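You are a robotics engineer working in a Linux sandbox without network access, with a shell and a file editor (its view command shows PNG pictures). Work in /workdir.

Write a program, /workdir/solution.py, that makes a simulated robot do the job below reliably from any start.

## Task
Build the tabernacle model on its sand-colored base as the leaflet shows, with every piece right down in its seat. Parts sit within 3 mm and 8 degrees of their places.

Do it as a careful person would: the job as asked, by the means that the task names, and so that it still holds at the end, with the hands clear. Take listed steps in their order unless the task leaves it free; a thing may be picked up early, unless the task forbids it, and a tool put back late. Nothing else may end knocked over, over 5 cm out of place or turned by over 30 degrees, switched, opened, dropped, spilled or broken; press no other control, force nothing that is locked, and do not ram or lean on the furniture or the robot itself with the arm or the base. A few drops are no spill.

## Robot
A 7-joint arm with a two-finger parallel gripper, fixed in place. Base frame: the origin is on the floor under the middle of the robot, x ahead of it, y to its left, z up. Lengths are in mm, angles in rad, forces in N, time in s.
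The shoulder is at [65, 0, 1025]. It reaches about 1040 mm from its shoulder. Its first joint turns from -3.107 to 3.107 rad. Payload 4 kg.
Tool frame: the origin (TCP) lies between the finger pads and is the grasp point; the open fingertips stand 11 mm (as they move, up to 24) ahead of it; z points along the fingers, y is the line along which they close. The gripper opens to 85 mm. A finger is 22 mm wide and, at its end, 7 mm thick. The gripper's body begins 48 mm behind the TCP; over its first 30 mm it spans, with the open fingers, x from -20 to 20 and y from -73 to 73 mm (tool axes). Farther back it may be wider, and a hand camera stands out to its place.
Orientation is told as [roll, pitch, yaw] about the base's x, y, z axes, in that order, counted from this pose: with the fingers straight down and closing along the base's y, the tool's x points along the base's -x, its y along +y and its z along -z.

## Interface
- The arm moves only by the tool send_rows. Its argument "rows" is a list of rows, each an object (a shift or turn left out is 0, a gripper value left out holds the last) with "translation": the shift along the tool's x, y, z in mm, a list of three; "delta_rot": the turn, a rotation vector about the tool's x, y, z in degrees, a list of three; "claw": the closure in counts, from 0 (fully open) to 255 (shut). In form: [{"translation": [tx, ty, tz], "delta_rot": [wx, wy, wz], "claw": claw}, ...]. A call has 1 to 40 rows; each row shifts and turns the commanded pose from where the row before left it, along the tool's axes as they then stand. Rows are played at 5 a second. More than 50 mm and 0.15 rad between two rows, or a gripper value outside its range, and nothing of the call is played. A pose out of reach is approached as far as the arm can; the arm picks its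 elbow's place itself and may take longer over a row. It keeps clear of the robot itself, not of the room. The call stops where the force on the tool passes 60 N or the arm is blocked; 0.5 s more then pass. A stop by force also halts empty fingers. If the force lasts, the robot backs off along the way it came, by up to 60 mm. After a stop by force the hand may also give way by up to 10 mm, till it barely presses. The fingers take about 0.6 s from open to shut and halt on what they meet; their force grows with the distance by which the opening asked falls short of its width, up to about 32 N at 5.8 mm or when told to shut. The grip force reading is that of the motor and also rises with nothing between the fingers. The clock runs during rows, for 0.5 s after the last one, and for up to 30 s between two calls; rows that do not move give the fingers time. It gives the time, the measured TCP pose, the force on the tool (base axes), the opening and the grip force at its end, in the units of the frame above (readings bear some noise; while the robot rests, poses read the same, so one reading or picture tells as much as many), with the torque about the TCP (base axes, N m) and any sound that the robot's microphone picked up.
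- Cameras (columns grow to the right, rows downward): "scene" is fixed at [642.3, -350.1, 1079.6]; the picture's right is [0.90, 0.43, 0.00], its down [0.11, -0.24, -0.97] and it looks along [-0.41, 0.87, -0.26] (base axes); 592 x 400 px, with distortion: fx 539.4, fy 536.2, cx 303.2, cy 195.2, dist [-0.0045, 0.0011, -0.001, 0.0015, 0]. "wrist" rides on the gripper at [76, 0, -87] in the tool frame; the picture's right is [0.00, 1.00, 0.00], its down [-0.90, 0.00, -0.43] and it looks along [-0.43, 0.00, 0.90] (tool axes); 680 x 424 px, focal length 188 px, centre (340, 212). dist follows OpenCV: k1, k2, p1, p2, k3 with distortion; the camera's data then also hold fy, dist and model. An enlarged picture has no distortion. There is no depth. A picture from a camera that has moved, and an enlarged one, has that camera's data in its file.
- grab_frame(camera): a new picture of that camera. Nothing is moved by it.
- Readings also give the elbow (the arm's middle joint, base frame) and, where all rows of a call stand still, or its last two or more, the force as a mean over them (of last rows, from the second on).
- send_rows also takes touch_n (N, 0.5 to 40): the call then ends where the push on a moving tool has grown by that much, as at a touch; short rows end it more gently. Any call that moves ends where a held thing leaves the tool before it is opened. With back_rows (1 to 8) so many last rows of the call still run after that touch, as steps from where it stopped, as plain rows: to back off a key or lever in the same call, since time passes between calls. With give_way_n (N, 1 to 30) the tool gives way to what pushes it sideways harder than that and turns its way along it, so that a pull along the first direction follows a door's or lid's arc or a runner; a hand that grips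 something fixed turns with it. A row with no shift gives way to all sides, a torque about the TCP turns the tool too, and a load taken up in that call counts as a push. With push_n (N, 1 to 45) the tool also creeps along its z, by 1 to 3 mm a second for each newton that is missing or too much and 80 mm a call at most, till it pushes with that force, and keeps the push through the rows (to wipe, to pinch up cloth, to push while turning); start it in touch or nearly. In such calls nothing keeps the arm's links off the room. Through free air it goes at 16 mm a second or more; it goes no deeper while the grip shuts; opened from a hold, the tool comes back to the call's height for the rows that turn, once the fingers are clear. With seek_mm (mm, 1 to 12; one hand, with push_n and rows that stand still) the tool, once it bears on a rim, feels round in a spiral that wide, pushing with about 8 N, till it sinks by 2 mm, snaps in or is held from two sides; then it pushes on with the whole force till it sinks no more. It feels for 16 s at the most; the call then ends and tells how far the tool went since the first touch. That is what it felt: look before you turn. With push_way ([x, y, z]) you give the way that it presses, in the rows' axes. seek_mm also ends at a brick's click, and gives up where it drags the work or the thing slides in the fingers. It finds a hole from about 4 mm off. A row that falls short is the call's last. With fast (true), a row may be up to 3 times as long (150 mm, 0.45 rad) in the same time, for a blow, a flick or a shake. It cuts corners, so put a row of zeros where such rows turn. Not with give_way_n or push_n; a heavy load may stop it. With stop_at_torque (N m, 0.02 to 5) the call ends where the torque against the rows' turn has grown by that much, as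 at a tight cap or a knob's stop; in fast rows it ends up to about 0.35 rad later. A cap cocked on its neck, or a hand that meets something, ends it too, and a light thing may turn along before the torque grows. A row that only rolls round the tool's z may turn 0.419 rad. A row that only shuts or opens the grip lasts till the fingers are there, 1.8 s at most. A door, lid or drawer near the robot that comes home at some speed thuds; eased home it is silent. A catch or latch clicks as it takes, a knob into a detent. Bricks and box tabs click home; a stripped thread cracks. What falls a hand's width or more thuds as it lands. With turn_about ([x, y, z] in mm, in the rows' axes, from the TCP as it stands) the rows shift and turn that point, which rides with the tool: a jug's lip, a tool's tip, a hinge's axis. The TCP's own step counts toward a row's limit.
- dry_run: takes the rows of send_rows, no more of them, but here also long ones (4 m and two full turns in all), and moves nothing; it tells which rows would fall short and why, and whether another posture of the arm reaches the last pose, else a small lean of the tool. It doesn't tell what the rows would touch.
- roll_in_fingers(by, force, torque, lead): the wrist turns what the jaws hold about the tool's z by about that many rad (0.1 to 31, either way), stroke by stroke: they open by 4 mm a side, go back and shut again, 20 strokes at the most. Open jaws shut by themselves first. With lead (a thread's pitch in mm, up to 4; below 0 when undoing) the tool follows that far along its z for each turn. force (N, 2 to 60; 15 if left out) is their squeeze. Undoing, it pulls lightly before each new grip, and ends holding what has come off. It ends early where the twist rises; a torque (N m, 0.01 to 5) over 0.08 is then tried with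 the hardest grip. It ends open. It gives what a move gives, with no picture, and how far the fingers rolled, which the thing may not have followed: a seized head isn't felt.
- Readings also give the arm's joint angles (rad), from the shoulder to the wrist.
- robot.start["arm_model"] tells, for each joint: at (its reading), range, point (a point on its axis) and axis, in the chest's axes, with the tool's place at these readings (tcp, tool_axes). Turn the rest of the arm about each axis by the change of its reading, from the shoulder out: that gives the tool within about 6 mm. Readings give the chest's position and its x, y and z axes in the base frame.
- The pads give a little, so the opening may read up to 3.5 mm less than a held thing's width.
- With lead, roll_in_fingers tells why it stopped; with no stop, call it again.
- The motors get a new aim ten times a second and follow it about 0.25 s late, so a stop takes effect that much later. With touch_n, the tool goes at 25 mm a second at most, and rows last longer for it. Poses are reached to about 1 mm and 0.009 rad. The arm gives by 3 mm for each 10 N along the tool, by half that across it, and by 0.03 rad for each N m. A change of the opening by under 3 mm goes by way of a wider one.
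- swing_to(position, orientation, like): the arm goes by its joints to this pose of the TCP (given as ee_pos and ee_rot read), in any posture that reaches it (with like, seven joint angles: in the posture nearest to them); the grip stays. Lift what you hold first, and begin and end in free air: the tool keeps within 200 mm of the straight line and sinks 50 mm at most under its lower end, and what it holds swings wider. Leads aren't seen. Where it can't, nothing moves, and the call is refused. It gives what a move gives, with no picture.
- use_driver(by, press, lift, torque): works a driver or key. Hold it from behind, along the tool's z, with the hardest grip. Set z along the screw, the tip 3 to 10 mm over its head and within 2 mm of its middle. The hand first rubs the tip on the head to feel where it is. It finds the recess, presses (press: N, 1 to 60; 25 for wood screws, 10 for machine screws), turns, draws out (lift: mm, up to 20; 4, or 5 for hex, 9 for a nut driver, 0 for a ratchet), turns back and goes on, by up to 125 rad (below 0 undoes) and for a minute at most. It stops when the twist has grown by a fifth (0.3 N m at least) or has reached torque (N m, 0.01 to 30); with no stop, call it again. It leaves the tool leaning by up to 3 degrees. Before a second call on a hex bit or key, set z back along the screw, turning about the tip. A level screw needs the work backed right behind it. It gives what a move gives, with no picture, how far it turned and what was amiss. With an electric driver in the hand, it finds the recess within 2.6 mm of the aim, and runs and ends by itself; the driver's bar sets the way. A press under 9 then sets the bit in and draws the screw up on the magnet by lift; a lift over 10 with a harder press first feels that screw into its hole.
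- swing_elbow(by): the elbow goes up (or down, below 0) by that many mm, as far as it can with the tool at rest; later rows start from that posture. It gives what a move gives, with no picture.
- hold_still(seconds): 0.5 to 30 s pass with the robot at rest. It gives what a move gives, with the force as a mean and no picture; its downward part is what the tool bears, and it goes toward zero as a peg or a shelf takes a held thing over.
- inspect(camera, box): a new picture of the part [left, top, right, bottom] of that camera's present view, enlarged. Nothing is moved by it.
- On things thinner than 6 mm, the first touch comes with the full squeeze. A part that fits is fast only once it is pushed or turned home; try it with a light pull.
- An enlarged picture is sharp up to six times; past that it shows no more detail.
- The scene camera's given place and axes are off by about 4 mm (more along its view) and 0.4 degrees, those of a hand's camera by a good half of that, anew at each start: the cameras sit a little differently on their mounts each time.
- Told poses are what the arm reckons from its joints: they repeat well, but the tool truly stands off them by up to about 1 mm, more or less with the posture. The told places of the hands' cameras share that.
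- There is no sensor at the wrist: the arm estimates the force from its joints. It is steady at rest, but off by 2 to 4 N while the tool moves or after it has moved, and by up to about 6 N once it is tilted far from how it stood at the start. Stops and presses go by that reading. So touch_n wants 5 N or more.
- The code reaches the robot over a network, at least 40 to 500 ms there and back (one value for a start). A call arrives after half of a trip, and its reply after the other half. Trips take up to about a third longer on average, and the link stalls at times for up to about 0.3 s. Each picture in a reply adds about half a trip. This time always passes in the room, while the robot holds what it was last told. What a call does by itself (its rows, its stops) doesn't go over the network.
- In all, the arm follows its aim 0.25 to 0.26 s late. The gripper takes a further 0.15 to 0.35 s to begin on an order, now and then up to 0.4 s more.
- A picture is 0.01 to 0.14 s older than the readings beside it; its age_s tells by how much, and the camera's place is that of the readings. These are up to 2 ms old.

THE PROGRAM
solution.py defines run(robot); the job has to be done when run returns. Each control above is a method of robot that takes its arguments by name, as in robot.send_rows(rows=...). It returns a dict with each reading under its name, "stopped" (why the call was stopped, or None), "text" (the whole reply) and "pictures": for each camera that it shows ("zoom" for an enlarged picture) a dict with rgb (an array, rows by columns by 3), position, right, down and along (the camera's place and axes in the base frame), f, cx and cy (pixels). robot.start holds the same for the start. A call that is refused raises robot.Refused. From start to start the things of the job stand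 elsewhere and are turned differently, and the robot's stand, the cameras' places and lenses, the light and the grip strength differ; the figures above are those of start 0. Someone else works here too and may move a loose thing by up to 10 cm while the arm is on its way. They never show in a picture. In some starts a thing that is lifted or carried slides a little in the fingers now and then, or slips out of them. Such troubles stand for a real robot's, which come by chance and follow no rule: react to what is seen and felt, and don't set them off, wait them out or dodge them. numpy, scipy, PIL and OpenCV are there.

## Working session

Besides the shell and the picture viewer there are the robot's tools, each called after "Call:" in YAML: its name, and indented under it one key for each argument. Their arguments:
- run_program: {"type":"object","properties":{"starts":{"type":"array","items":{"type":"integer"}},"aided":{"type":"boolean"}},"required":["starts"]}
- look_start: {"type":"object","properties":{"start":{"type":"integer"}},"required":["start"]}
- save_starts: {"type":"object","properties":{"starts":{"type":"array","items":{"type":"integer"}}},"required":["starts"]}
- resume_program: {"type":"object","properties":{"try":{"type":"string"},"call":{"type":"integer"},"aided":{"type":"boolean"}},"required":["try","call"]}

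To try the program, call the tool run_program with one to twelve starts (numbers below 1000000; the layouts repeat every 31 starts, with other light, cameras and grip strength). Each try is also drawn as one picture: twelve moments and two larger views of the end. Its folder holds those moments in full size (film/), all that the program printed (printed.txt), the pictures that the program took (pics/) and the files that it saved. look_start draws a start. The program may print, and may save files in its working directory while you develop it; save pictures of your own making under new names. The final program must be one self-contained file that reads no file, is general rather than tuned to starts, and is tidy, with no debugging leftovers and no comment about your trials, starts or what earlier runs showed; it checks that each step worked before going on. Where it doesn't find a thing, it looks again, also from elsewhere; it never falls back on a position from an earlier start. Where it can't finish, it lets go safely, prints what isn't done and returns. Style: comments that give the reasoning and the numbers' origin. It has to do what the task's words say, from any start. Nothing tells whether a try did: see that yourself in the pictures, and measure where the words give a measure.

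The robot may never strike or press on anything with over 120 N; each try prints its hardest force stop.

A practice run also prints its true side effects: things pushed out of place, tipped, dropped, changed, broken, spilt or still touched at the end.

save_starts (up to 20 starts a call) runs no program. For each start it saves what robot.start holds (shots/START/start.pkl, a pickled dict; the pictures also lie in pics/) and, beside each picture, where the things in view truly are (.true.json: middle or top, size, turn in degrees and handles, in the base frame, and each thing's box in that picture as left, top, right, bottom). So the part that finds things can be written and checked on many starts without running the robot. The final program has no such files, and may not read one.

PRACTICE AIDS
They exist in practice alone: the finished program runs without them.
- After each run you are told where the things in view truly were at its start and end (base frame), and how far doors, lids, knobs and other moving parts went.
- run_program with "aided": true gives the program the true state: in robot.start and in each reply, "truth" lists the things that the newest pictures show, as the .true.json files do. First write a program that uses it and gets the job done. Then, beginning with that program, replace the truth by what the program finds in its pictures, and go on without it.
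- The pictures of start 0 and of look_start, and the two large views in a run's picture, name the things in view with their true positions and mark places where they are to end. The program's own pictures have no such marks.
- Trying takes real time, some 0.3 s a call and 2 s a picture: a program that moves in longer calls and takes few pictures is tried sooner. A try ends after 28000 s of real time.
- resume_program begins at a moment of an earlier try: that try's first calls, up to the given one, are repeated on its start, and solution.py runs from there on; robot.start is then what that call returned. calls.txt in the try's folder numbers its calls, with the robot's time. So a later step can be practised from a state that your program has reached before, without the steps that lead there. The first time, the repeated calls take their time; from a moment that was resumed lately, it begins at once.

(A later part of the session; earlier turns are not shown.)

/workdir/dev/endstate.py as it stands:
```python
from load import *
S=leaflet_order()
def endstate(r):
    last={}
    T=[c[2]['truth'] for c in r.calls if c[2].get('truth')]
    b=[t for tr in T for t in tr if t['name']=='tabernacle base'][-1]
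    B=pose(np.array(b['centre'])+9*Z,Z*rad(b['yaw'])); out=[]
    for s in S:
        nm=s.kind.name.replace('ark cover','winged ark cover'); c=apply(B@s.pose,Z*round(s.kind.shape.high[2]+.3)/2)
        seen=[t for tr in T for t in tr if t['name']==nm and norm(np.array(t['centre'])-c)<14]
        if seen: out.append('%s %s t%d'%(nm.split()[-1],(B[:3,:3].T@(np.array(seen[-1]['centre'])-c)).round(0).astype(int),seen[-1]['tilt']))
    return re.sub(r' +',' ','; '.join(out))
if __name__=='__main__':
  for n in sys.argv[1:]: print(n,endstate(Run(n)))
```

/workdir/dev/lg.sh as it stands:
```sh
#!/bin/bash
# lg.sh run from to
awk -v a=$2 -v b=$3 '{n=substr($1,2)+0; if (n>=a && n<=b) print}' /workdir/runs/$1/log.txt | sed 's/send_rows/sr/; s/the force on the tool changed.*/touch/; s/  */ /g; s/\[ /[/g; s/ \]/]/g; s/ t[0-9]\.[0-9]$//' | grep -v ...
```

```bash
cd /workdir && dev/lg.sh 017_start11 425 520 " sr " | head -80; python dev/endstate.py 017_start9 017_start11 017_start7
```

```text
[425] TRUE long wall [266. 589. 811.] 141.0 tilt 0
[426] TRUE long wall [266. 589. 802.] 141.0 tilt 0
[428] held long wall 0.77 308 dfoot [0.1 0.08 -0.09] drot [-0.08 0.01 0.04] nv 2
[428] base 0.67 252 [0.37 0.18 -1.29 -0.03 -0.13 0.13]
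[428] base 0.67 252 [0.37 0.18 -1.28 -0.03 -0.13 0.14]
[429] TRUE long wall [267. 591. 800.] 142.0 tilt 0
[430] TRUE long wall [267. 591. 786.] 141.0 tilt 1
[432] held long wall 0.74 285 dfoot [-0.33 0.08 0.34] drot [0.11 -0.11 -0.02] nv 2
[432] base 0.71 251 [-0.38 0.2 -0.73 0. -0.06 0.09]
[432] misfit [0.49 -1.3 0.03] [0.46 -0.14 -1.3]
[435] base 0.66 324 [0.15 -0.12 -0.81 -0.04 -0.09 -0.08]
[435] base 0.66 324 [0.15 -0.13 -0.81 -0.04 -0.09 -0.09]
[435] misfit [0.15 -0.18 0.37] [0.14 0.07 -0.18]
[435] CHECK long wall True 0.77 142
[435] misfit [276.02 -2.04 0.] [-232.95 148.06 -2.04]
[435] PLAN long wall cost 2.8 w6.7 tilt 30 slide -0 lean 0.5/0.0 t0.1 rt1471 [258.12 787.45 746.62]
[437] match long wall 0.78 [257.51 786.97 745.96 0.13 0.33 -51.14] moved [-0.61 -0.48]
[441] TRUE long wall [258. 787. 797.] -51.0 tilt 1
[441] ROUTE 47 h [30 30 29 29 29 29 29 14 14 14 14 32] end 32
[442] TRUE long wall [290. 507. 792.] -39.0 tilt 0
[443] TRUE long wall [346. 509. 810.] -39.0 tilt 0
[445] held long wall 0.77 323 dfoot [0.61 -0.13 0.74] drot [0.01 0.25 0.04] nv 2
[445] base 0.75 229 [0.21 -0.42 -1.15 -0.06 -0.06 -0.25]
[446] TRUE long wall [347. 524. 810.] -39.0 tilt 0
[447] TRUE long wall [347. 523. 801.] -40.0 tilt 1
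[449] held long wall 0.77 323 dfoot [0.3 0.04 0.14] drot [-0.03 0.09 0.05] nv 2
[449] base 0.62 231 [0.1 0.3 -0.78 -0. -0.03 0.12]
[449] base 0.62 231 [0.1 0.3 -0.79 -0. -0.03 0.12]
[450] TRUE long wall [347. 526. 799.] -39.0 tilt 1
[451] TRUE long wall [347. 526. 786.] -39.0 tilt 0
[453] held long wall 0.77 299 dfoot [0.09 0.08 0.12] drot [-0.1 0.07 0.08] nv 2
[453] base 0.63 225 [-0.07 -0.53 -0.47 0.03 -0.07 -0.08]
[453] base 0.61 228 [-0.16 -0.49 -0.61 0.02 -0.07 -0.05]
[453] misfit [0.57 -0.64 0.6] [-0.52 0.32 -0.64]
[456] base 0.59 311 [0.09 0.18 -1.07 0. 0.01 -0.03]
[456] base 0.59 311 [0.09 0.18 -1.06 0. 0.02 -0.03]
[456] misfit [0.27 -0.18 0.4] [-0.25 0.1 -0.18]
[456] CHECK long wall True 0.89 142
[458] base 0.47 339 [-0.43 0.98 -1.44 -0.03 -0.3 -0.03]
[458] base 0.47 338 [-0.44 0.98 -1.45 -0.03 -0.3 -0.02]
[458] misfit [0.78 0.05 0.27] [-0.48 0.59 0.05]
[458] CHECK ark cover True 0.70 200
[458] base 0.48 368 [-1.21 -0.2 0.92 0. -0.08 0.08]
[458] base 0.48 368 [-1.27 -0.21 1.03 0.01 -0.06 0.09]
[458] misfit [0.74 0.02 0.8] [0.53 0.45 0.02]
[458] CHECK lampstand True 0.60 281
[458] base 0.48 370 [-0.23 -0.03 1.26 0.03 -0.07 0.02]
[458] base 0.45 358 [0.95 0.15 -1.03 -0.04 -0.3 -0.09]
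[458] misfit [0.53 0. 0.6] [0.48 0.03 0.]
[458] CHECK bread table True 0.68 192
[458] base 0.50 359 [-0.03 -0. 1.26 0.03 -0.08 -0.]
[458] base 0.48 361 [0.26 0.03 0.9 0.01 -0.07 -0.03]
[458] misfit [0.57 0.01 0.92] [0.49 0.08 0.01]
[458] CHECK incense altar True 0.62 174
[458] base 0.49 369 [0. 0. 1.25 0.03 -0.09 -0.]
[458] base 0.47 363 [0.56 0.09 0.27 -0.04 -0.15 -0.07]
[458] misfit [0.76 -0.06 1.52] [0.15 -0.61 -0.06]
[458] CHECK veil True 0.62 235
[458] base 0.49 369 [-0. -0. 1.25 0.03 -0.08 0.]
[458] base 0.47 366 [0.47 0.05 0.54 -0.02 -0.11 -0.05]
[458] misfit [0.16 -0.1 0.33] [0.05 0.13 -0.1]
[458] CHECK door screen True 0.54 253
[458] base 0.50 355 [0.03 0.01 1.24 0.03 -0.07 0.01]
[458] base 0.47 357 [0.62 0.09 0.25 -0.03 -0.14 -0.05]
[458] misfit [0.47 -0.18 0.87] [-0.34 0.34 -0.18]
[458] CHECK bronze altar True 0.63 283
[458] base 0.49 366 [-0.03 -0.01 1.24 0.03 -0.08 -0.01]
[458] base 0.47 364 [0.55 0.07 0.28 -0.03 -0.14 -0.07]
[458] misfit [0.5 -0. 0.55] [0.16 0.42 -0.]
[458] CHECK laver basin True 0.46 167
[458] base 0.49 370 [-0. -0. 1.25 0.03 -0.08 -0.]
[458] base 0.47 365 [0.57 0.07 0.3 -0.03 -0.14 -0.06]
[458] misfit [0.62 -2.5 0.53] [0.05 -0.58 -2.5]
[458] CHECK short wall True 0.84 156
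[458] base 0.49 370 [0.01 -0. 1.25 0.03 -0.08 0.]
[458] base 0.47 366 [0.49 0.05 0.52 -0.02 -0.11 -0.04]
[458] misfit [0.09 -3.26 0.87] [-0.04 0.08 -3.26]
[458] CHECK long wall False 0.91 181
[458] base 0.49 369 [-0.01 -0. 1.26 0.03 -0.08 0.]
[458] base 0.47 365 [0.49 0.05 0.51 -0.02 -0.11 -0.05]
017_start9 chest [0 0 0] t0; cover [0 0 0] t0; altar [1 0 0] t0; pillar [0 1 0] t0; pillar [0 0 0] t0; pillar [0 1 0] t0; pillar [1 1 0] t0; veil [0 0 0] t0; screen [0 1 0] t0; altar [1 1 0] t0; wall [0 1 0] t0; wall [-1 1 0] t0; wall [0 0 0] t0; wall [-1 0 0] t0; wall [0 1 0] t0
017_start11 chest [0 0 0] t0; cover [-1 1 0] t0; altar [0 1 0] t0; pillar [0 0 0] t0; pillar [0 0 0] t0; pillar [ 0 -1 0] t0; pillar [0 1 0] t0; veil [0 1 0] t0; screen [0 1 0] t0; altar [1 0 0] t0; wall [0 1 0] t0; wall [0 0 0] t0; wall [0 1 0] t0; wall [0 0 0] t0; wall [1 0 0] t0
017_start7 chest [1 1 0] t0; cover [1 1 0] t0; altar [1 0 0] t0; pillar [1 0 0] t0; pillar [0 0 0] t0; pillar [0 0 0] t0; pillar [0 0 0] t0; veil [0 0 0] t0; screen [1 0 0] t0; altar [ 0 -1 0] t0; wall [0 1 0] t0; wall [0 1 0] t0; wall [0 0 0] t0; wall [0 0 0] t0; wall [ 0 -1 0] t0
```

```bash
cd /workdir && cat src/e_plan.py
```

```text
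# ----------------------------------------------------------------------------------------------- choosing a grip

FOOT_POINT = 5 * Z      # of a piece: halfway down its seat, where it pivots if it is leant
LEAN_LIMIT = 6.0        # degrees; 0.6 mm of play a side over a seat's 10 mm depth allows 6.8
PLAY_TO_TAKE, PLAY_TO_LEAVE = 6.0, 3.5      # between each pad and the piece, before the grip and after it


@dataclass
class Surroundings:
    things: list            # (shape, pose) of all that is known
    table: Table
    failed: list            # tool poses at which something went wrong, so that the next attempt differs

    def room(self, movers):
        return min(gap(movers, self.things), lowest(movers) - self.table.z)

    def crowding(self, movers):
        """A mild cost for coming near the clutter."""
        return sum(ROOM_ENOUGH - shape.distance(apply(inverse(T), self.table.clutter)) for shape, T in movers) / 10


def lowest(things):
    return min((shape.corners @ T[2, :3]).min() + T[2, 3] for shape, T in things)


def hand_at(T, opening):
    return [(fingers(round(opening)), T), (WRIST, T)]


@dataclass
class Grip:
    width: float
    piece: np.ndarray       # the piece's pose in the tool's frame
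    cost: float

    @property
    def pivot(self):
        return apply(self.piece, FOOT_POINT)

    @property
    def centre(self):
        """The point of the piece that lies between the pads."""
        return apply(inverse(self.piece), Z * (fingertips(self.width) - 8))

    def tool_for(self, T):
        return T @ inverse(self.piece)

    def stance(self, T, back=0.0):
        """The tool's pose at a piece that is at T, or drawn back from it: upwards, but along the pads."""
        tool = self.tool_for(T)
        return shifted(within_reach(tool, self.pivot), back * unit(Z - tool[:3, 1] * tool[2, 1]))

    def opening(self, T, play):
        """The opening that leaves this play at both pads, also where the hand has to lean and the piece doesn't."""
        aside = apply(inverse(self.tool_for(T)) @ self.stance(T), Z * fingertips(self.width))[1]
        return min(85, self.width + 2 * (play + abs(aside)))


@functools.lru_cache(None)
def grips_of(kind):
    """The ways to hold an upright piece. Straight down is best; a tilt gains reach, or room beside a neighbour.

    A piece that is held off its middle turns when it slides.
    """
    grips = []
    for rank, (width, turn, height) in enumerate(kind.grips):
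        for slide, tilt in itertools.product(kind.slides, (0, 10, -10, 20, -20, 30, -30, 38, 45, -45)):
            # The pads turn about a point 8 mm behind their ends, and their corners stay above `height`.
            centre = height + 8 * np.cos(rad(tilt)) + 11 * abs(np.sin(rad(tilt)))
            tool = pose(turn=Z * rad(turn)) @ pose((slide, 0, centre)) @ pointing(0, rad(tilt)) @ \
                pose(Z * (8 - fingertips(width)))
            cost = 0.6 * rank + 0.5 * np.sqrt(abs(slide)) + (0.06 if tilt > 0 else -0.12) * tilt
            grips.append(Grip(width, inverse(tool), cost))
    return sorted(grips, key=lambda grip: grip.cost)


@functools.lru_cache(None)
def holds_of(kind):
    """The ways to hold a piece that lies any way up: from all round each closing line.

    The more of the pads bears on it the better, but of a piece that lies flat only their corners get hold.
    """
    spots = [(0, 8, 0), (0, 3, 1), (5, 4, 1.5), (-5, 4, 1.5), (8.5, 2.3, 3), (-8.5, 2.3, 3)]    # across, back, cost
    holds = [replace(grip, cost=grip.cost / 4) for grip in grips_of(kind)]
    for rank, (width, line, centre) in enumerate(kind.holds):
        for side, angle, (x, back, cost) in itertools.product((1, -1) if line[2] else (1,), range(0, 360, 15), spots):
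            tool = pose(centre, turn_onto(Y, side * line)) @ pose(turn=Y * rad(angle)) @ \
                pose((-x, 0, back - fingertips(width)))
            if gap(hand_at(tool, width + 2), [(kind.shape, pose())]) > 0.3:
                holds.append(Grip(width, inverse(tool), cost + 0.5 * rank + 0.05 * abs(centre[0])))
    return holds


def posture_cost(grip, T, table_z):
    """How awkward it is for the arm to grip a piece that is at T; infinite if it can't."""
    wanted = grip.tool_for(T)
    slant = slant_of(wanted)
    if slant > 62 or lowest(hand_at(wanted, grip.width)) < table_z + 0.2:
        return np.inf
    tool = within_reach(wanted, grip.pivot)
    lean = np.degrees(np.arccos(min(1, tool[:3, 2] @ wanted[:3, 2])))
    bend, last_joint = wrist_joints(tool)
    # The last joint stops at 3.05 and the wrist at 2.04; the elbow's swivel, which the arm picks, takes some of that.
    # The elbow's stop keeps the wrist 230 mm from the shoulder.
    if lean > LEAN_LIMIT or abs(last_joint) > 2.65 or bend > 1.85 or norm(wrist_centre(tool)) < 280:
        return np.inf
    return lean + 4 * max(0.0, lean - 3) + 0.15 * abs(last_joint) + 0.2 * max(0.0, slant - 45) + \
        8 * max(0.0, 0.5 - bend) * (slant > 8) + 6 * max(0.0, bend - 1.5)       # a straight wrist has to spin


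def stance_cost(kind, grip, T, play, around, bound):
    """What speaks against the hand standing at a piece that is at T; infinite if it can't, or if over the bound."""
    cost = posture_cost(grip, T, around.table.z)
    if cost >= bound:
        return np.inf
    tool = grip.stance(T)
    slant = slant_of(tool)
    cost += 4 * sum(norm((tool - P)[:3, 3]) < 4 and norm(turn_between(tool, P)) < 0.15 for P in around.failed)
    opening = grip.opening(T, play)
    room = ROOM_ENOUGH
    for back in (0, 15, 35):
        hand = hand_at(grip.stance(T, back), opening)
        room = min(room, around.room(hand))
        if room < 0.5 or (slant > 8 and gap(hand, [(kind.shape, T)]) < 0.5):
            return np.inf
    sights = apply(T, kind.shape.points[::12]) + 15 * Z
    eye = apply(tool, CAMERA_ON_TOOL[:3, 3])
    hidden = np.any([shape.hides(apply(inverse(P), sights), apply(inverse(P), eye)) for shape, P in around.things], 0)
    tightness = 0.08 * max(0.0, 9 - room) ** 2 + 6 * max(0.0, 2 - room)
    return cost + tightness + 5 * hidden.mean() + around.crowding(hand_at(tool, opening)) * (1 + (slant / 15) ** 2)


def best_stance(kind, grip, T, play, around, bound=np.inf):
    """The least cost among the piece's likenesses at T, and that likeness."""
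    best = bound, None
    for like in kind.likenesses(T):
        cost = stance_cost(kind, grip, like, play, around, best[0])
        if cost < best[0]:
            best = cost, like
    return best


@dataclass
class Plan:
    grip: Grip
    start: np.ndarray       # the piece's pose where it is taken
    goal: np.ndarray
    cost: float
    staging: bool = False   # the goal is a place on the table, from which the piece is taken anew


def plan_transfer(kind, start, goal, around):
    """The best grip that suits both ends, or None."""
    best = None
    for grip in grips_of(kind) if tilt_of(start) < 25 else []:
        bound = (best.cost if best else np.inf) - grip.cost
        if bound <= 0:
            break
        taking, at_start = best_stance(kind, grip, start, PLAY_TO_TAKE, around, bound)
        if at_start is not None:
            leaving, at_goal = best_stance(kind, grip, goal, PLAY_TO_LEAVE, around, bound - taking)
            if at_goal is not None:
                best = Plan(grip, at_start, at_goal, grip.cost + taking + leaving)
    return best


class Relief:
    """A map of how high things stand over the table round a place, each made broader by a margin."""
    cell, size = 3.0, 500

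    def __init__(self, around, centre, margin):
        self.origin = centre[:2] - self.cell * self.size / 2
        heights = np.zeros((self.size, self.size), np.float32)
        solids = [apply(T, solid.corners) for shape, T in around.things for solid in shape.solids]
        solids += list(around.table.clutter[:, None] + [(4, 4, 0), (4, -4, 0), (-4, -4, 0), (-4, 4, 0)])
        for points in sorted(solids, key=lambda points: points[:, 2].max()):
            cells = np.int32(np.rint((points[:, 1::-1] - self.origin[::-1]) / self.cell))
            cv2.fillConvexPoly(heights, cv2.convexHull(cells), points[:, 2].max() - around.table.z)
        self.heights = grown(heights, round(margin / self.cell))

    def at(self, points):
        cells = ((points[..., :2] - self.origin) / self.cell + 0.5).astype(int).clip(0, self.size - 1)
        return self.heights[cells[..., 0], cells[..., 1]]


def free_places(near, around, count=2):
    """Places on the table that are far from all things and from its edge, and where the hand can tilt every way."""
    relief = Relief(around, near, 0)
    places = relief.origin + relief.cell * np.moveaxis(np.indices(relief.heights.shape), 0, -1)
    clear = relief.cell * cv2.distanceTransform(np.uint8(relief.heights == 0), cv2.DIST_L2, 5)
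    merit = np.minimum(clear, 90) + 0.6 * np.minimum(around.table.inset(places), 130) - \
        0.15 * abs(norm(places - SHOULDER[:2], axis=-1) - 520) - 0.04 * norm(places - near[:2], axis=-1)
    for _ in range(count):
        place = places.reshape(-1, 2)[merit.argmax()]
        merit[norm(places - place, axis=-1) < 100] = -np.inf
        yield place


def stages_for(kind, near, around):
    """The poses in which a piece can be set down on the table, each with a cost for how easily it would tip."""
    for place, (down, tipping) in itertools.product(free_places(near, around), kind.undersides[:5]):
        for yaw in range(0, 360 // (1 if down[2] > -0.99 else kind.turns or 360), 45):
            T = pose(turn=Z * rad(yaw)) @ pose(turn=turn_onto(down, -Z)) @ pose(-kind.shape.middle)
            T = shifted(T, (*place, around.table.z - lowest([(kind.shape, T)])))
            if around.room([(kind.shape, shifted(T, Z * ROOM_ENOUGH))]) > 10:
                yield T, 12 / tipping


def plan_regrasp(kind, start, goal, around):
    """For a piece that no grip takes to its goal: the first of up to three moves after which one does; or None.

    Each move sets it down on the table; taken with the hand tilted one way and left with it tilted the other, it
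    has made a quarter turn.
    """
    holds, stages = holds_of(kind), list(stages_for(kind, apply(start, kind.shape.middle), around))
    if not stages:
        return None
    grip_costs, tipping = np.array([grip.cost + 10 for grip in holds]), np.array([[cost] for _, cost in stages])

    def stances(T):
        costs, likes = zip(*[best_stance(kind, grip, T, PLAY_TO_TAKE, around) for grip in holds])
        return np.array(costs), likes

    taking, starts = stances(start)
    finals = [plan.cost if plan else np.inf for plan in [plan_transfer(kind, T, goal, around) for T, _ in stages]]
    # The table is mostly free there, so a stage is judged by the arm's posture alone until a plan picks it.
    costs = np.array([[min(posture_cost(grip, like, around.table.z) for like in likes) for grip in holds]
                      for likes in [kind.likenesses(T) for T, _ in stages]])
    goals = {}
    while True:
        remaining = np.array(finals)
        for _ in range(2):
            onwards = grip_costs + (costs + tipping + remaining[:, None]).min(axis=0)
            remaining = np.minimum(remaining, (costs + onwards).min(axis=1))
        total = taking + grip_costs + costs + tipping + remaining[:, None]
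        i, j = np.unravel_index(total.argmin(), total.shape)
        if total[i, j] == np.inf:
            return None
        if i in goals:
            return Plan(holds[j], starts[j], goals[i][j], total[i, j], staging=True)
        costs[i], goals[i] = stances(stages[i][0])


# ---------------------------------------------------------------------------------------------- choosing a route

CLEARANCE = 14          # under a carried piece, which may slide down in the fingers by a centimetre


def low_route(start, end, grip, shape, around):
    """Tool poses that carry a piece from one pose to another, or to over it where it is hemmed in.

    A piece that falls from high up bounces off the table or into the model, so the route goes round things rather
    than over them and keeps from the table's edge. It has two corners and a stretch on which the hand turns; these
    are drawn by chance, ever closer round the best so far.
    """
    pivot, table = grip.pivot, around.table
    a, b = apply(start, pivot), apply(end, pivot)
    attitude, turn, lean = turning(start, end, pivot)
    attitudes = np.array([attitude(s)[:3, :3] for s in np.linspace(0, 1, 65)])
    body = np.concatenate([thinned(apply(grip.piece, shape.points), 6), thinned(fingers(round(grip.width)).points, 11),
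                           thinned(WRIST.points, 25)]) - pivot
    bodies = body @ attitudes.transpose(0, 2, 1)
    close, wide = (Relief(around, a, margin) for margin in (6, 18))
    farthest = max(750, *[norm((p - SHOULDER)[:2]) + 10 for p in (a, b)])       # at 750 the hand leans by 6 degrees

    def course(choice, count):
        """The pivot's places, the shares of the turn, and how many rows each step takes at 10 mm or 0.1 rad a row."""
        corners = np.array([a[:2], choice[0:2], choice[2:4], b[:2]])
        s = np.linspace(0, 3, count)
        places = np.column_stack([np.interp(s, range(4), c) for c in corners.T])
        first, last = np.sort(choice[4:6].clip(0, 2.7))
        shares = ((s - first) / (last + 0.3 - first)).clip(0, 1)
        rows = np.maximum(norm(np.diff(places, axis=0), axis=1) / 10, np.diff(shares) * np.hypot(turn, lean) / 0.1)
        return places, shares, np.r_[0, rows + 1e-6]

    def heights(relief, places, shares):
        offsets = bodies[np.rint(shares * 64).astype(int)]
        return (relief.at(places[:, None] + offsets[..., :2]) - offsets[..., 2]).max(axis=1) + CLEARANCE

    def cost(choice):
        places, shares, rows = course(choice, 46)
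        height = heights(close, places, shares)
        fall = 0.8 * height + 0.2 * heights(wide, places, shares)
        radial = places - SHOULDER[:2]
        joint = wrist_joints(start)[1] + shares * turn - wrapped(np.arctan2(*radial.T[::-1]) - azimuth(a))
        hazard = np.maximum(0, 110 - table.inset(places)) / 25 + np.maximum(0, norm(radial, axis=1) - farthest) + \
            100 * np.maximum(0, abs(joint) - 2.8)
        return (rows + abs(np.gradient(height)) / 12) @ (fall ** 1.5 * (1 + hazard))

    chance = np.random.default_rng(0)
    choices = [np.r_[(2 * a + b)[:2] / 3, (a + 2 * b)[:2] / 3, 0, 3]]
    rated = []
    for spread in (1, 1, 0.6, 0.4, 0.25, 0.15, 0.1):
        rated = sorted(rated + [(cost(choice), choice) for choice in choices], key=lambda r: r[0])[:5]
        choices = [choice + spread * chance.normal(size=6) * (130, 130, 130, 130, 1.5, 1.5) * (chance.random(6) < 0.7)
                   for _, choice in rated for _ in range(250 // len(rated))]

    places, shares, rows = course(rated[0][1], 900)
    stops = np.searchsorted(np.cumsum(rows), np.linspace(0, rows.sum() - 1e-7, 2 * int(rows.sum()) + 3))
    places, shares = places[stops], shares[stops]
    height = maximum_filter1d(heights(close, places, shares), 5)[::2]       # a row early, as the arm cuts corners
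    height[-1] = max(height[-1], b[2] - table.z)
    steps = np.arange(len(height))
    height = (height - 14 * abs(steps[:, None] - steps)).max(axis=1)        # and by 14 mm a row at most
    return [pose((*place, table.z + z)) @ attitude(share) @ pose(-pivot)
            for place, z, share in zip(places[::2], height, shares[::2])]
```

```bash
cd /workdir && dev/lg.sh 017_start11 458 520 " sr \|base" | tail -22; grep -h "CHECK" runs/017_*/log.txt | awk '{print $(NF-3)}' | sort | uniq -c; for r in 017_start9 017_start7; do grep -B1 "CHECK" runs/$r/log.txt | grep -v "^--" | tail -32 | paste - - | cut -c1-140; done
```

```text
[458] misfit [0.76 -0.06 1.52] [0.15 -0.61 -0.06]
[458] CHECK veil True 0.62 235
[458] misfit [0.16 -0.1 0.33] [0.05 0.13 -0.1]
[458] CHECK door screen True 0.54 253
[458] misfit [0.47 -0.18 0.87] [-0.34 0.34 -0.18]
[458] CHECK bronze altar True 0.63 283
[458] misfit [0.5 -0. 0.55] [0.16 0.42 -0.]
[458] CHECK laver basin True 0.46 167
[458] misfit [0.62 -2.5 0.53] [0.05 -0.58 -2.5]
[458] CHECK short wall True 0.84 156
[458] misfit [0.09 -3.26 0.87] [-0.04 0.08 -3.26]
[458] CHECK long wall False 0.91 181
[458] misfit [0.13 -2.67 1.43] [-0.25 -0.04 -2.67]
[458] CHECK long wall True 0.91 180
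[458] misfit [0.1 -3.47 1.28] [0.01 0.06 -3.47]
[458] CHECK long wall False 0.87 173
[458] misfit [0.3 -0.18 1.25] [0.12 0.21 -0.18]
[458] CHECK long wall True 0.84 168
[460] misfit [0.82 0.07 0.42] [-0.31 0.72 0.07]
[460] CHECK long wall True 0.88 183
[460] misfit [0.38 -0.05 0.57] [0.11 0.32 -0.05]
[460] CHECK long wall True 0.92 144
      2 False
     96 True
[468]   misfit [0.11 0.05 0.47] [0.06 0.04 0.05]	[468] CHECK long wall True 0.88 156 t0.8
[489]   misfit [ 0.08 -0.05  0.02] [ 0.08  0.01 -0.05]	[489] CHECK long wall True 0.83 176 t1.1
[510]   misfit [ 0.23 -0.1   0.37] [-0.21  0.09 -0.1 ]	[510] CHECK long wall True 0.85 142 t1.6
[512]   misfit [0.68 0.06 0.12] [0.4  0.54 0.06]	[512] CHECK ark cover True 0.77 215 t0.9
[512]   misfit [0.47 0.02 0.35] [-0.31  0.39  0.02]	[512] CHECK lampstand True 0.72 277 t1.0
[512]   misfit [0.23 0.01 0.12] [0.08 0.2  0.01]	[512] CHECK bread table True 0.75 190 t0.8
[512]   misfit [0.03 0.01 0.12] [-0.03  0.01  0.01]	[512] CHECK incense altar True 0.75 174 t0.7
[512]   misfit [0.21 0.06 0.35] [0.02 0.18 0.06]	[512] CHECK veil True 0.73 247 t1.2
[512]   misfit [ 0.29 -0.04  0.18] [ 0.26 -0.1  -0.04]	[512] CHECK door screen True 0.70 251 t1.2
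[512]   misfit [ 0.21 -0.09  0.52] [-0.09  0.17 -0.09]	[512] CHECK bronze altar True 0.78 284 t1.0
[512]   misfit [0.33 0.03 0.26] [ 0.28 -0.13  0.03]	[512] CHECK laver basin True 0.83 167 t0.7
[512]   misfit [0.43 0.06 0.14] [0.28 0.3  0.06]	[512] CHECK short wall True 0.86 156 t0.6
[512]   misfit [0.57 0.15 0.39] [-0.53  0.21  0.15]	[512] CHECK long wall True 0.90 186 t0.7
[512]   misfit [ 0.18 -0.01  0.15] [-0.16  0.09 -0.01]	[512] CHECK long wall True 0.92 180 t0.8
[512]   misfit [0.51 0.08 0.34] [-0.48 -0.15  0.08]	[512] CHECK long wall True 0.88 174 t0.7
[512]   misfit [0.12 0.08 0.17] [0.09 0.11 0.08]	[512] CHECK long wall True 0.94 168 t0.4
[386]   misfit [ 0.38 -0.15  0.69] [-0.29 -0.29 -0.15]	[386] CHECK long wall True 0.84 175 t1.5
[406]   misfit [ 0.39 -0.17  0.16] [ 0.37  0.03 -0.17]	[406] CHECK long wall True 0.79 142 t1.6
[428]   misfit [ 0.61 -1.99  0.89] [-0.23 -0.65 -1.99]	[428] CHECK long wall True 0.83 180 t1.5
[430]   misfit [ 1.   -0.13  0.13] [-0.04 -0.99 -0.13]	[430] CHECK ark cover True 0.67 224 t0.9
[430]   misfit [0.37 0.03 0.56] [0.31 0.21 0.03]	[430] CHECK lampstand True 0.65 283 t1.0
[430]   misfit [ 0.21 -0.02  0.43] [-0.01 -0.18 -0.02]	[430] CHECK bread table True 0.82 210 t0.8
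[430]   misfit [0.15 0.   0.23] [0.13 0.01 0.  ]	[430] CHECK incense altar True 0.76 174 t0.8
[430]   misfit [ 0.12 -0.01  0.31] [ 0.14  0.01 -0.01]	[430] CHECK veil True 0.64 253 t1.2
[430]   misfit [ 0.18 -0.07  0.19] [ 0.16 -0.11 -0.07]	[430] CHECK door screen True 0.61 249 t1.2
[430]   misfit [ 0.39 -0.13  0.56] [-0.4   0.03 -0.13]	[430] CHECK bronze altar True 0.76 284 t1.0
[430]   misfit [0.73 0.06 0.61] [ 0.65 -0.17  0.06]	[430] CHECK laver basin True 0.66 164 t0.8
[430]   misfit [ 0.09 -0.04  0.42] [-0.03  0.09 -0.04]	[430] CHECK short wall True 0.86 156 t0.6
[430]   misfit [ 0.2  -0.06  0.16] [ 0.18 -0.12 -0.06]	[430] CHECK long wall True 0.95 184 t0.4
[430]   misfit [ 0.08 -0.1   0.28] [-0.08 -0.07 -0.1 ]	[430] CHECK long wall True 0.86 180 t0.7
[430]   misfit [ 0.64 -0.18  0.36] [ 0.58 -0.21 -0.18]	[430] CHECK long wall True 0.84 184 t1.2
[430]   misfit [ 0.16 -0.11  0.36] [ 0.02 -0.13 -0.11]	[430] CHECK long wall True 0.94 168 t0.7
```

```bash
cd /workdir && cat src/b_kit.py
```

```text
# -------------------------------------------------------------------------------------------------------- the kit
# Sizes are those of the kit's parts. A piece's origin is the middle of its underside, its x runs along its length.

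@dataclass(eq=False)
class Kind:
    name: str
    shape: Shape
    turns: int              # in how many turns about the vertical it looks the same; 0 if it is round
    plunge: float           # how far it goes down into its seat
    grips: list             # (width, turn of the closing line from the piece's y in degrees, height of the fingertips)
    holds: list             # for a fallen piece: (width, closing line, point between the pads)
    rest: float = 0.0       # height of its underside over the table where it is laid out
    slides: tuple = (0,)    # how far from its middle, along its length, it may be gripped

    def __post_init__(self):
        self.seated = self.shape.above(self.plunge)
        self.laid_out = self.shape.above(min(self.plunge, 10)) if self.rest else self.shape

    def undersides(self):
        """The shape's undersides, one of each set that look alike, the steadiest first."""
        distinct = []
        for down, tipping in sorted(self.shape.undersides, key=lambda u: -u[1]):
            down = down if self.turns else np.array([norm(down[:2]), 0, down[2]])
            if all(apply(T, down) @ other < 0.995 for other, _ in distinct for T in self.likenesses(pose())):
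                distinct.append((down, tipping))
        return distinct

    def likenesses(self, T):
        """The poses in which the piece looks just as it does at T."""
        count = self.turns or 16
        return [T @ pose(turn=Z * 2 * np.pi * i / count) for i in range(count)]

    def nearest_likeness(self, T, to):
        if self.turns:
            return min(self.likenesses(T), key=lambda like: norm(turn_between(to, like)))
        return pose(T[:3, 3], turn_onto(to[:3, 2], T[:3, 2])) @ pose(turn=to[:3, :3])


def both(*sizes):
    """Every choice of signs for these sizes."""
    return itertools.product(*[(s, -s) for s in sizes])


def lampstand_solids():
    solids = [box(22, 14, (0, 13)), box(3.4, 4.5, (13, 50))]
    for radius in (5.8, 11.6, 17.4):
        path = [(radius, 50)] + [(radius * np.cos(a), 45.5 - radius * np.sin(a))
                                 for a in np.linspace(0, np.pi, 5 if radius < 8 else 9)] + [(-radius, 50)]
        rings = []
        for x, z in path:
            out = unit(np.array([x, 0, min(z - 45.5, 0)]))
            rings.append([(x, 0, z) + 2.1 * (np.cos(a) * out + np.sin(a) * Y) for a in np.arange(8) * np.pi / 4])
        solids += [Solid(a + b, spacing=3) for a, b in zip(rings, rings[1:])]
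    return solids + [lathe([(4.8, 50), (5, 54)], (5.8 * i, 0)) for i in range(-3, 4)]


def wall_shape(length, planks):
    """Seen from the hand a wall is little more than its top, so its ends and the grooves there get many samples."""
    lines = [np.array([((x, y, 75), Y, Z, Z) for y in np.linspace(-1.8, 1.8, 8)])
             for x in np.linspace(-length / 2, length / 2, planks + 1)]
    return Shape('gold', [box(length, 6.7, (10, 75), spacing=4), box(length - 28, 6.7, (0.5, 10), spacing=4)],
                 [lines[0], lines[-1]] * 2, creases=lines[1:-1], pitch=length / planks)


def curtain_shape(colour):
    return Shape(colour, [box(74, 13, (52, 60)), box(42, 5, (0, 52))], [outline(7, (x, 0), 60, 1) for x in (-29, 29)])


CHEST = Kind('ark chest', Shape(
    'gold', [box(34, 22, (0.5, 31))] + [box(54, (y - 1.4, y + 1.4), (14.1, 16.9)) for y in (-12.5, 12.5)],
    [outline((28.7, 16.7), (0, 0), 31)]), 2, 10, [(22, 0, 19.5), (34, 90, 19.5)],
    [(34, X, (0, 0, 24)), (34, X, (0, 0, 8)), (22, Y, (0, 0, 25)), (22, Y, (0, 0, 6)), (30.5, Z, (0, 0, 15.7))])
COVER = Kind('ark cover', Shape(
    'gold', [box(26, 14, (0.5, 7)), box(34, 22, (7, 15.5))] +
    [Solid([(s * x, y, z) for x, z in ((7.5, 15.5), (15.6, 15.5), (15, 24), (1.5, 30), (1.5, 27)) for y in (-4, 4)])
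     for s in (-1, 1)]), 2, 7, [(8, 0, 17.5), (22, 0, 9), (34, 90, 9)], [(34, X, (0, 0, 11)), (22, Y, (0, 0, 11))])
LAMPSTAND = Kind('lampstand', Shape('gold', lampstand_solids()), 2, 10, [(4.8, 0, 32)],
                 [(39.5, X, (0, 0, 47)), (22, X, (0, 0, 8)), (14, Y, (0, 0, 8))])
TABLE = Kind('bread table', Shape(
    'gold', [box(30, 16, (0.5, 10)), box((9, 15), 14, (10, 22)), box((-15, -9), 14, (10, 22)), box(30, 16, (22, 31))] +
    [lathe([(10.4, 31), (11, 34.5), (9.5, 36)], (x, 0), plain=False) for x in (-7, 7)]),
    2, 10, [(16, 0, 15), (30, 90, 15)], [(30, X, (0, 0, 20)), (16, Y, (0, 0, 26))])
INCENSE = Kind('incense altar', Shape(
    'gold', [box(16, 16, (0.5, 36)), box(10, 10, (36, 36.2), plain=False)] +
    [lathe([(3.6, 36), (1.4, 40)], at) for at in both(6, 6)]), 4, 10, [(16, 0, 16)], [(16, Y, (0, 0, 22))])
BRONZE = Kind('bronze altar', Shape(
    'copper', [box(38, 38, (0.5, 32)), box(32, 32, (32, 32.2), plain=False)] +
    [lathe([(4, 32), (1.6, 36)], at) for at in both(17, 17)]), 4, 10, [(38, 0, 14)], [(38, Y, (0, 0, 18))])
FOOT = Kind('laver foot', Shape(
    'copper', [lathe([(20, 0), (22, 1), (22, 14), (17, 16)]), lathe([(17, 16), (16.4, 28)])],
    [outline(11.5, (0, 0), 28, 1.5)]), 0, 10, [(16.5, 0, 17.5)], [(22, Y, (0, 0, 10))])
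BASIN = Kind('laver basin', Shape(
    'copper', [lathe([(9, 0.5), (9, 8)]), lathe([(18, 8), (30, 13), (30, 22)]),
               lathe([(26, 22), (26, 22.1)], plain=False)]), 0, 8, [(30, 0, 10.5)], [(30, Y, (0, 0, 17))], rest=4)
PILLAR = Kind('pillar', Shape(
    'gold', [lathe([(10, 0), (12, 1), (12, 68)]), lathe([(5, 68), (5, 77), (2, 80)])]),
    0, 10, [(12, 0, 44)], [(12, Y, (0, 0, 45))], rest=6)
VEIL, SCREEN = (Kind(name, curtain_shape(colour), 2, 12, [(13, 0, 42)], [(74, X, (0, 0, 56)), (42, X, (0, 0, 35))], 6)
                for name, colour in (('veil', 'purple'), ('door screen', 'blue')))
SHORT_WALL = Kind('short wall', wall_shape(78, 6), 2, 10, [(6.7, 0, 60)],
                  [(78, X, (0, 0, 45)), (74.5, Z, (0, 0, 37.7))], rest=6, slides=(0, 10, -10))
LONG_WALL = Kind('long wall', wall_shape(100, 8), 2, 10, [(6.7, 0, 60)],
                 [(74.5, Z, (x, 0, 37.7)) for x in (0, 20, -20)], rest=6, slides=(0, 7, -7, 15, -15, 25, -25, 35, -35))
FURNITURE = [CHEST, COVER, LAMPSTAND, TABLE, INCENSE, BRONZE, FOOT, BASIN]


@dataclass(eq=False)
class Seat:
    kind: Kind
    place: tuple            # of the seated piece's origin, in the base's frame
    turn: float = 0         # degrees
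    rim: object = None      # outer size of the pale rim round a seat in the base
    on: tuple = ()          # the seats of the pieces that carry this one

    @property
    def pose(self):
        return pose(self.place, Z * rad(self.turn))


def leaflet_order():
    """The seats in the order of the leaflet's steps.

    The base's frame has its origin in the middle of the top, x towards the bronze altar. Its seats are 10 deep.
    """
    chest = Seat(CHEST, (-116, 0, -10), 90, (29.8, 41.6))
    pillars = [Seat(PILLAR, (x, y, -10), 0, 19.7) for x in (-82, 41) for y in (29, -29)]
    foot = Seat(FOOT, (81, 0, -10), 0, 29.7)
    return [chest, Seat(COVER, (-116, 0, 14), 90, on=(chest,)),
            Seat(LAMPSTAND, (-5, -21, -10), 0, (29.8, 21.8)), Seat(TABLE, (-5, 21, -10), 0, (37.8, 23.8)),
            Seat(INCENSE, (-53, 0, -10), 0, (23.8, 23.8)),
            *pillars,
            Seat(VEIL, (-82, 0, 6), 90, on=tuple(pillars[:2])), Seat(SCREEN, (41, 0, 6), 90, on=tuple(pillars[2:])),
            Seat(BRONZE, (134, 0, -10), 0, (45.8, 45.8)), foot, Seat(BASIN, (81, 0, 10), on=(foot,)),
            Seat(SHORT_WALL, (-148.5, 0, -10), 90, (14.6, 57.6)),
            *[Seat(LONG_WALL, (x, y, -10), 0, (79.8, 14.6)) for y in (46, -46) for x in (-103, -1)]]


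BASE_HEIGHT = 18


def base_shape():
    """The marks run so that the sand colour is always on their left: round the top, and backwards round each rim.

    Where a side of the base is in view, the top's edge is no change of colour but a crease.
    """
    top = outline((330, 125), (0, 0), 0, 4)
    top[:, 3] = np.cross(top[:, 1], Z)
    rims = [outline(s.rim, s.place[:2], 0, 2.5) * [[1], [-1], [1], [1]] for s in leaflet_order() if s.rim]
    return Shape('sand', [box(330, 125, (-BASE_HEIGHT, 0))], [top] + rims, True, creases=[top[:, [0, 1, 3, 3]]])


BASE = base_shape()


# ------------------------------------------------------------------------------------------------------- the hand
# In the tool's frame. The outline follows the gripper's stated sizes and its linkage as the cameras show it.

CAMERA_ON_TOOL = pose((75.8, 0, -86.4), np.column_stack([Y, unit(np.array([-.9028, 0, -.43])),
                                                         unit(np.array([-.43, 0, .9028]))]))
WRIST = Shape(None, [lathe([(76, -140), (76, -98), (60, -78)]), box((-55, -30), 44, (-135, -84), spacing=4),
                     box((60, 97), 30, (-135, -83), spacing=4), box((-45, 80), 92, (-160, -135), spacing=4),
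                     box(84, 84, (-330, -160), spacing=8)])


def fingertips(width):
    """How far the fingertips stand ahead of the TCP: they swing on 57 mm links, from 11 when open to 24 when shut."""
    return np.sqrt(57.15 ** 2 - (width / 2 - 4.9) ** 2) - 32


@functools.lru_cache(None)
def fingers(width):
    inner, tip = width / 2, fingertips(width)
    knuckle = 64 + width / 8
    solids = [box(40, 76, (-98, -53), spacing=4)]
    for s in (-1, 1):
        back = ((6.5, 6.5), (11, 6.5), (13, 11), (13, 26), (17, 38), (6.5, 38))
        link = ((inner + 1, tip - 44, 19), (inner + 3, tip - 37.5, 14), (inner + 18, tip - 34, 14),
                (inner + 31, tip - 43, 14), (knuckle, -66, 14), (knuckle, -95, 14), (8, -95, 19.5), (8, -58, 19.5))
        solids += [box(22, (s * inner, s * (inner + 6.6)), (tip - 37.5, tip), spacing=2),
                   Solid([(x, s * (inner + y), tip - b) for y, b in back for x in (-7.5, 7.5)], spacing=2),
                   Solid([(x, s * y, z) for y, z, half in link for x in (-half, half)], spacing=3)]
    return Shape(None, solids)
```

```bash
cd /workdir && cat src/d_arm.py; cat dev/sub.py
```

```text
# -------------------------------------------------------------------------------------------------------- the arm

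# From the arm's model: the shoulder's place, the two links, and the way from the wrist's centre to the TCP.
SHOULDER = np.array([60.0, 0, 1025])
UPPER_ARM, FOREARM, WRIST_BACK = 420.8, 314.3, 309.5
REACH = 727             # of the wrist's centre; 8 mm short of a straight elbow
TOUCH = 7               # N; the force reading is off by up to 4 N in motion


def pointing(yaw, tilt=0.0):
    """The tool pointing down. A tilt above zero turns it about the closing line so that the camera rises."""
    return pose(turn=Z * yaw) @ pose(turn=Y * tilt) @ DOWN


def azimuth(point):
    return np.arctan2(point[1] - SHOULDER[1], point[0] - SHOULDER[0])


def slant_of(tool):
    return 180 - tilt_of(tool)


def wrist_centre(tool):
    """From the shoulder."""
    return apply(tool, -WRIST_BACK * Z) - SHOULDER


def within_reach(T, pivot):
    """The tool pose, leant about a point of the tool just as far as it takes for the arm to reach it."""
    if norm(wrist_centre(T)) <= REACH:
        return T
    point = apply(T, pivot)
    to_wrist, to_shoulder = apply(T, -WRIST_BACK * Z) - point, SHOULDER - point
    a, b = norm(to_wrist), norm(to_shoulder)
    excess = np.arccos(np.clip(to_wrist @ to_shoulder / (a * b), -1, 1)) - \
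        np.arccos(np.clip((a * a + b * b - REACH ** 2) / (2 * a * b), -1, 1))
    return turned_about(point, unit(np.cross(to_wrist, to_shoulder)) * excess) @ T


def wrist_joints(T):
    """The wrist's bend and the last joint's angle at this tool pose, with the elbow up."""
    wrist = wrist_centre(T)
    side = unit(np.cross(Z, wrist))
    corner = np.arccos(np.clip((FOREARM ** 2 + wrist @ wrist - UPPER_ARM ** 2) / (2 * FOREARM * norm(wrist)), -1, 1))
    forearm = apply(pose(turn=side * corner), unit(wrist))
    hinge = np.cross(forearm, T[:3, 2])
    hinge = hinge if hinge @ side >= 0 else -hinge
    return np.arccos(np.clip(forearm @ T[:3, 2], -1, 1)), np.arctan2(hinge @ T[:3, 0], -hinge @ T[:3, 1])


def split(T):
    """A tool pose's lean from the vertical, as a rotation vector, and the yaw that is left."""
    lean = turn_onto(-Z, T[:3, 2])
    return lean, heading(pose(turn=-lean) @ T @ DOWN)


def turning(A, B, pivot):
    """How the tool turns from pose A to pose B without taking the last joint through its stop.

    Gives its attitude as a function of the share of the way, the change of yaw, and the change of lean.
    """
    (lean_a, yaw_a), (lean_b, yaw_b) = split(A), split(B)
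    swing = wrapped(azimuth(apply(B, pivot)) - azimuth(apply(A, pivot)))
    joint_turn = wrist_joints(B)[1] - wrist_joints(A)[1]
    turn = swing + joint_turn + wrapped(yaw_b - yaw_a - swing - joint_turn)
    if norm(apply(B - A, pivot)) < 100 and abs(wrapped(turn)) < 0.3:
        turn = wrapped(turn)
    return lambda s: pose(turn=(1 - s) * lean_a + s * lean_b) @ pointing(yaw_a + s * turn), turn, norm(lean_b - lean_a)


def path(A, B, pivot, step):
    """Tool poses from A to B, on which the pivot goes round the shoulder."""
    attitude, turn, lean = turning(A, B, pivot)
    a, b = apply(A, pivot) - SHOULDER, apply(B, pivot) - SHOULDER
    start, swing = np.arctan2(a[1], a[0]), wrapped(np.arctan2(b[1], b[0]) - np.arctan2(a[1], a[0]))
    count = int(np.ceil(max((norm(b - a) + norm(pivot) * lean) / step, np.hypot(turn, lean) / 0.125, 1e-6)))
    poses = []
    for s in np.arange(1, count + 1) / count:
        radius, angle = (1 - s) * norm(a[:2]) + s * norm(b[:2]), start + s * swing
        point = SHOULDER + (radius * np.cos(angle), radius * np.sin(angle), (1 - s) * a[2] + s * b[2])
        poses.append(within_reach(pose(point) @ attitude(s) @ pose(-pivot), pivot))
    return poses


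def rows_between(A, B):
    """Rows from one pose to the next: one, or more where it would pass a row's limits of 50 mm and 0.15 rad."""
    turn, shift = turn_between(A, B), apply(inverse(A), B[:3, 3])
    count = int(max(norm(shift) / 49, norm(turn) / 0.145)) + 1
    return [{'translation': (shift @ pose(turn=turn * i / count)[:3, :3] / count).tolist(),
             'delta_rot': np.degrees(turn / count).tolist()} for i in range(count)]


def claw(width):
    return int(round(np.clip(255 * (1 - width / 85), 0, 255)))


class Arm:
    def __init__(self, robot):
        self.robot, self.lenses = robot, {'wrist': Lens(), 'scene': Lens()}
        self.reading = robot.start
        self.pivot = 20 * Z     # the point of the tool that moves straight: the fingertips, or the held piece's foot

    @property
    def tool(self):
        return pose(self.reading['ee_pos'], Rotation.from_euler('xyz', self.reading['ee_rot']).as_matrix()) @ DOWN

    @property
    def width(self):
        return self.reading['gripper_width']

    def call(self, control, **arguments):
        try:
            reply = getattr(self.robot, control)(**arguments)
        except self.robot.Refused as refusal:
            raise Trouble(f'{control} was refused: {refusal}') from refusal
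        self.reading = {**self.reading, **reply}

    def send(self, rows, **options):
        """Plays the rows; tells whether they ran to their end."""
        for first in range(0, len(rows), 40):
            self.call('send_rows', rows=rows[first:first + 40], **options)
            if self.reading['stopped']:
                return False
        return True

    def reach(self, *targets, step=40, opening=None, settle=3, halts=True, **options):
        """Goes through the poses, from where the tool is measured to be; tells whether it came to the last.

        With halts it waits a row at each, so that the corner isn't cut.
        """
        rows, last = [], self.tool
        for target in targets:
            for T in path(last, target, self.pivot, step):
                rows += rows_between(last, T)
                last = T
            rows += [{}] * halts
        rows += [{}] * (settle - halts)
        if opening is not None:
            rows[0]['claw'] = claw(opening)
        return self.send(rows, **options) and norm(self.tool[:3, 3] - last[:3, 3]) < 8

    def move(self, *targets, **options):
        if not self.reach(*targets, **options):
            raise Trouble(f"the arm didn't arrive ({self.reading['stopped'] or 'it fell short'})")

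    def swing(self, target):
        """Goes by the joints, which finds a way round the robot's own body where rows don't."""
        target = within_reach(target, self.pivot)
        turn = Rotation.from_matrix((target @ DOWN)[:3, :3]).as_euler('xyz')
        self.call('swing_to', position=target[:3, 3].tolist(), orientation=turn.tolist())

    def wiggle(self):
        """Presses down lightly while going round in small circles, which frees a piece that sticks on a chamfer."""
        middle = shifted(self.tool, -1.8 * Z)       # the arm gives by 1.8 mm at 6 N
        foot = apply(middle, self.pivot)
        self.reach(middle, *[shifted(turned_about(foot, Z * rad(0.7) * np.sin(2 * a)) @ middle,
                                     radius * np.array([np.cos(a), np.sin(a), 0]))
                             for radius in (0.7, 1.4) for a in np.arange(10) * np.pi / 5], middle, halts=False)

    def set_opening(self, width):
        self.send([{'claw': claw(width)}, {}, {}])

    def look(self, points=None, zoom=1.0, camera='wrist'):
        """A camera's picture, enlarged up to `zoom` times as long as it still shows all the points."""
        wide, lens = self.robot.start['pictures'][camera], self.lenses[camera]
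        size = np.array(wide['rgb'].shape[1::-1])
        middle = size / 2
        if points is not None:
            told = self.tool @ CAMERA_ON_TOOL if camera == 'wrist' else camera_of(wide)
            local = apply(inverse(told @ lens.mount), np.reshape(points, (-1, 3)))
            uv = np.clip((wide['cx'], wide['cy']) + wide['f'] * local[:, :2] / np.maximum(local[:, 2:], 1), 0, size)
            zoom = max(1, min(zoom, *(size / (np.ptp(uv, axis=0) + 14))))
            middle = np.clip((uv.min(axis=0) + uv.max(axis=0)) / 2, size / zoom / 2, size - size / zoom / 2)
        part = np.round([*(middle - size / zoom / 2), *(middle + size / zoom / 2)]).astype(int)
        self.call('inspect', camera=camera, box=part.tolist())
        picture = self.reading['pictures']['zoom']
        tool = camera_of(picture) @ inverse(CAMERA_ON_TOOL) if camera == 'wrist' else self.tool
        return View.of(picture, lens, tool, self.width)


def viewpoint(point, distance, around=180, tilt=0):
    """The tool pose that shows a point in the clear middle of the picture, 6 degrees off the tool's axis.

    With around = 180 degrees the camera is on the side away from the robot, and the last joint in mid range.
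    """
    turn = pointing(azimuth(point) - rad(around), rad(tilt))
    sight = np.array([-np.sin(rad(6)), 0, np.cos(rad(6))])
    return pose(point) @ turn @ pose(-CAMERA_ON_TOOL[:3, 3] - distance * sight)

def sub(p,*pairs):
    p='/workdir/'+p; s=open(p).read()
    for a,b in pairs:
        assert s.count(a)==1,(p,s.count(a),a); s=s.replace(a,b)
    open(p,'w').write(s)
def between(p,a,b,new):
    p='/workdir/'+p; s=open(p).read(); i=s.index(a); j=s.index(b,i) if b else len(s)
    open(p,'w').write(s[:i]+new+s[j:])
```

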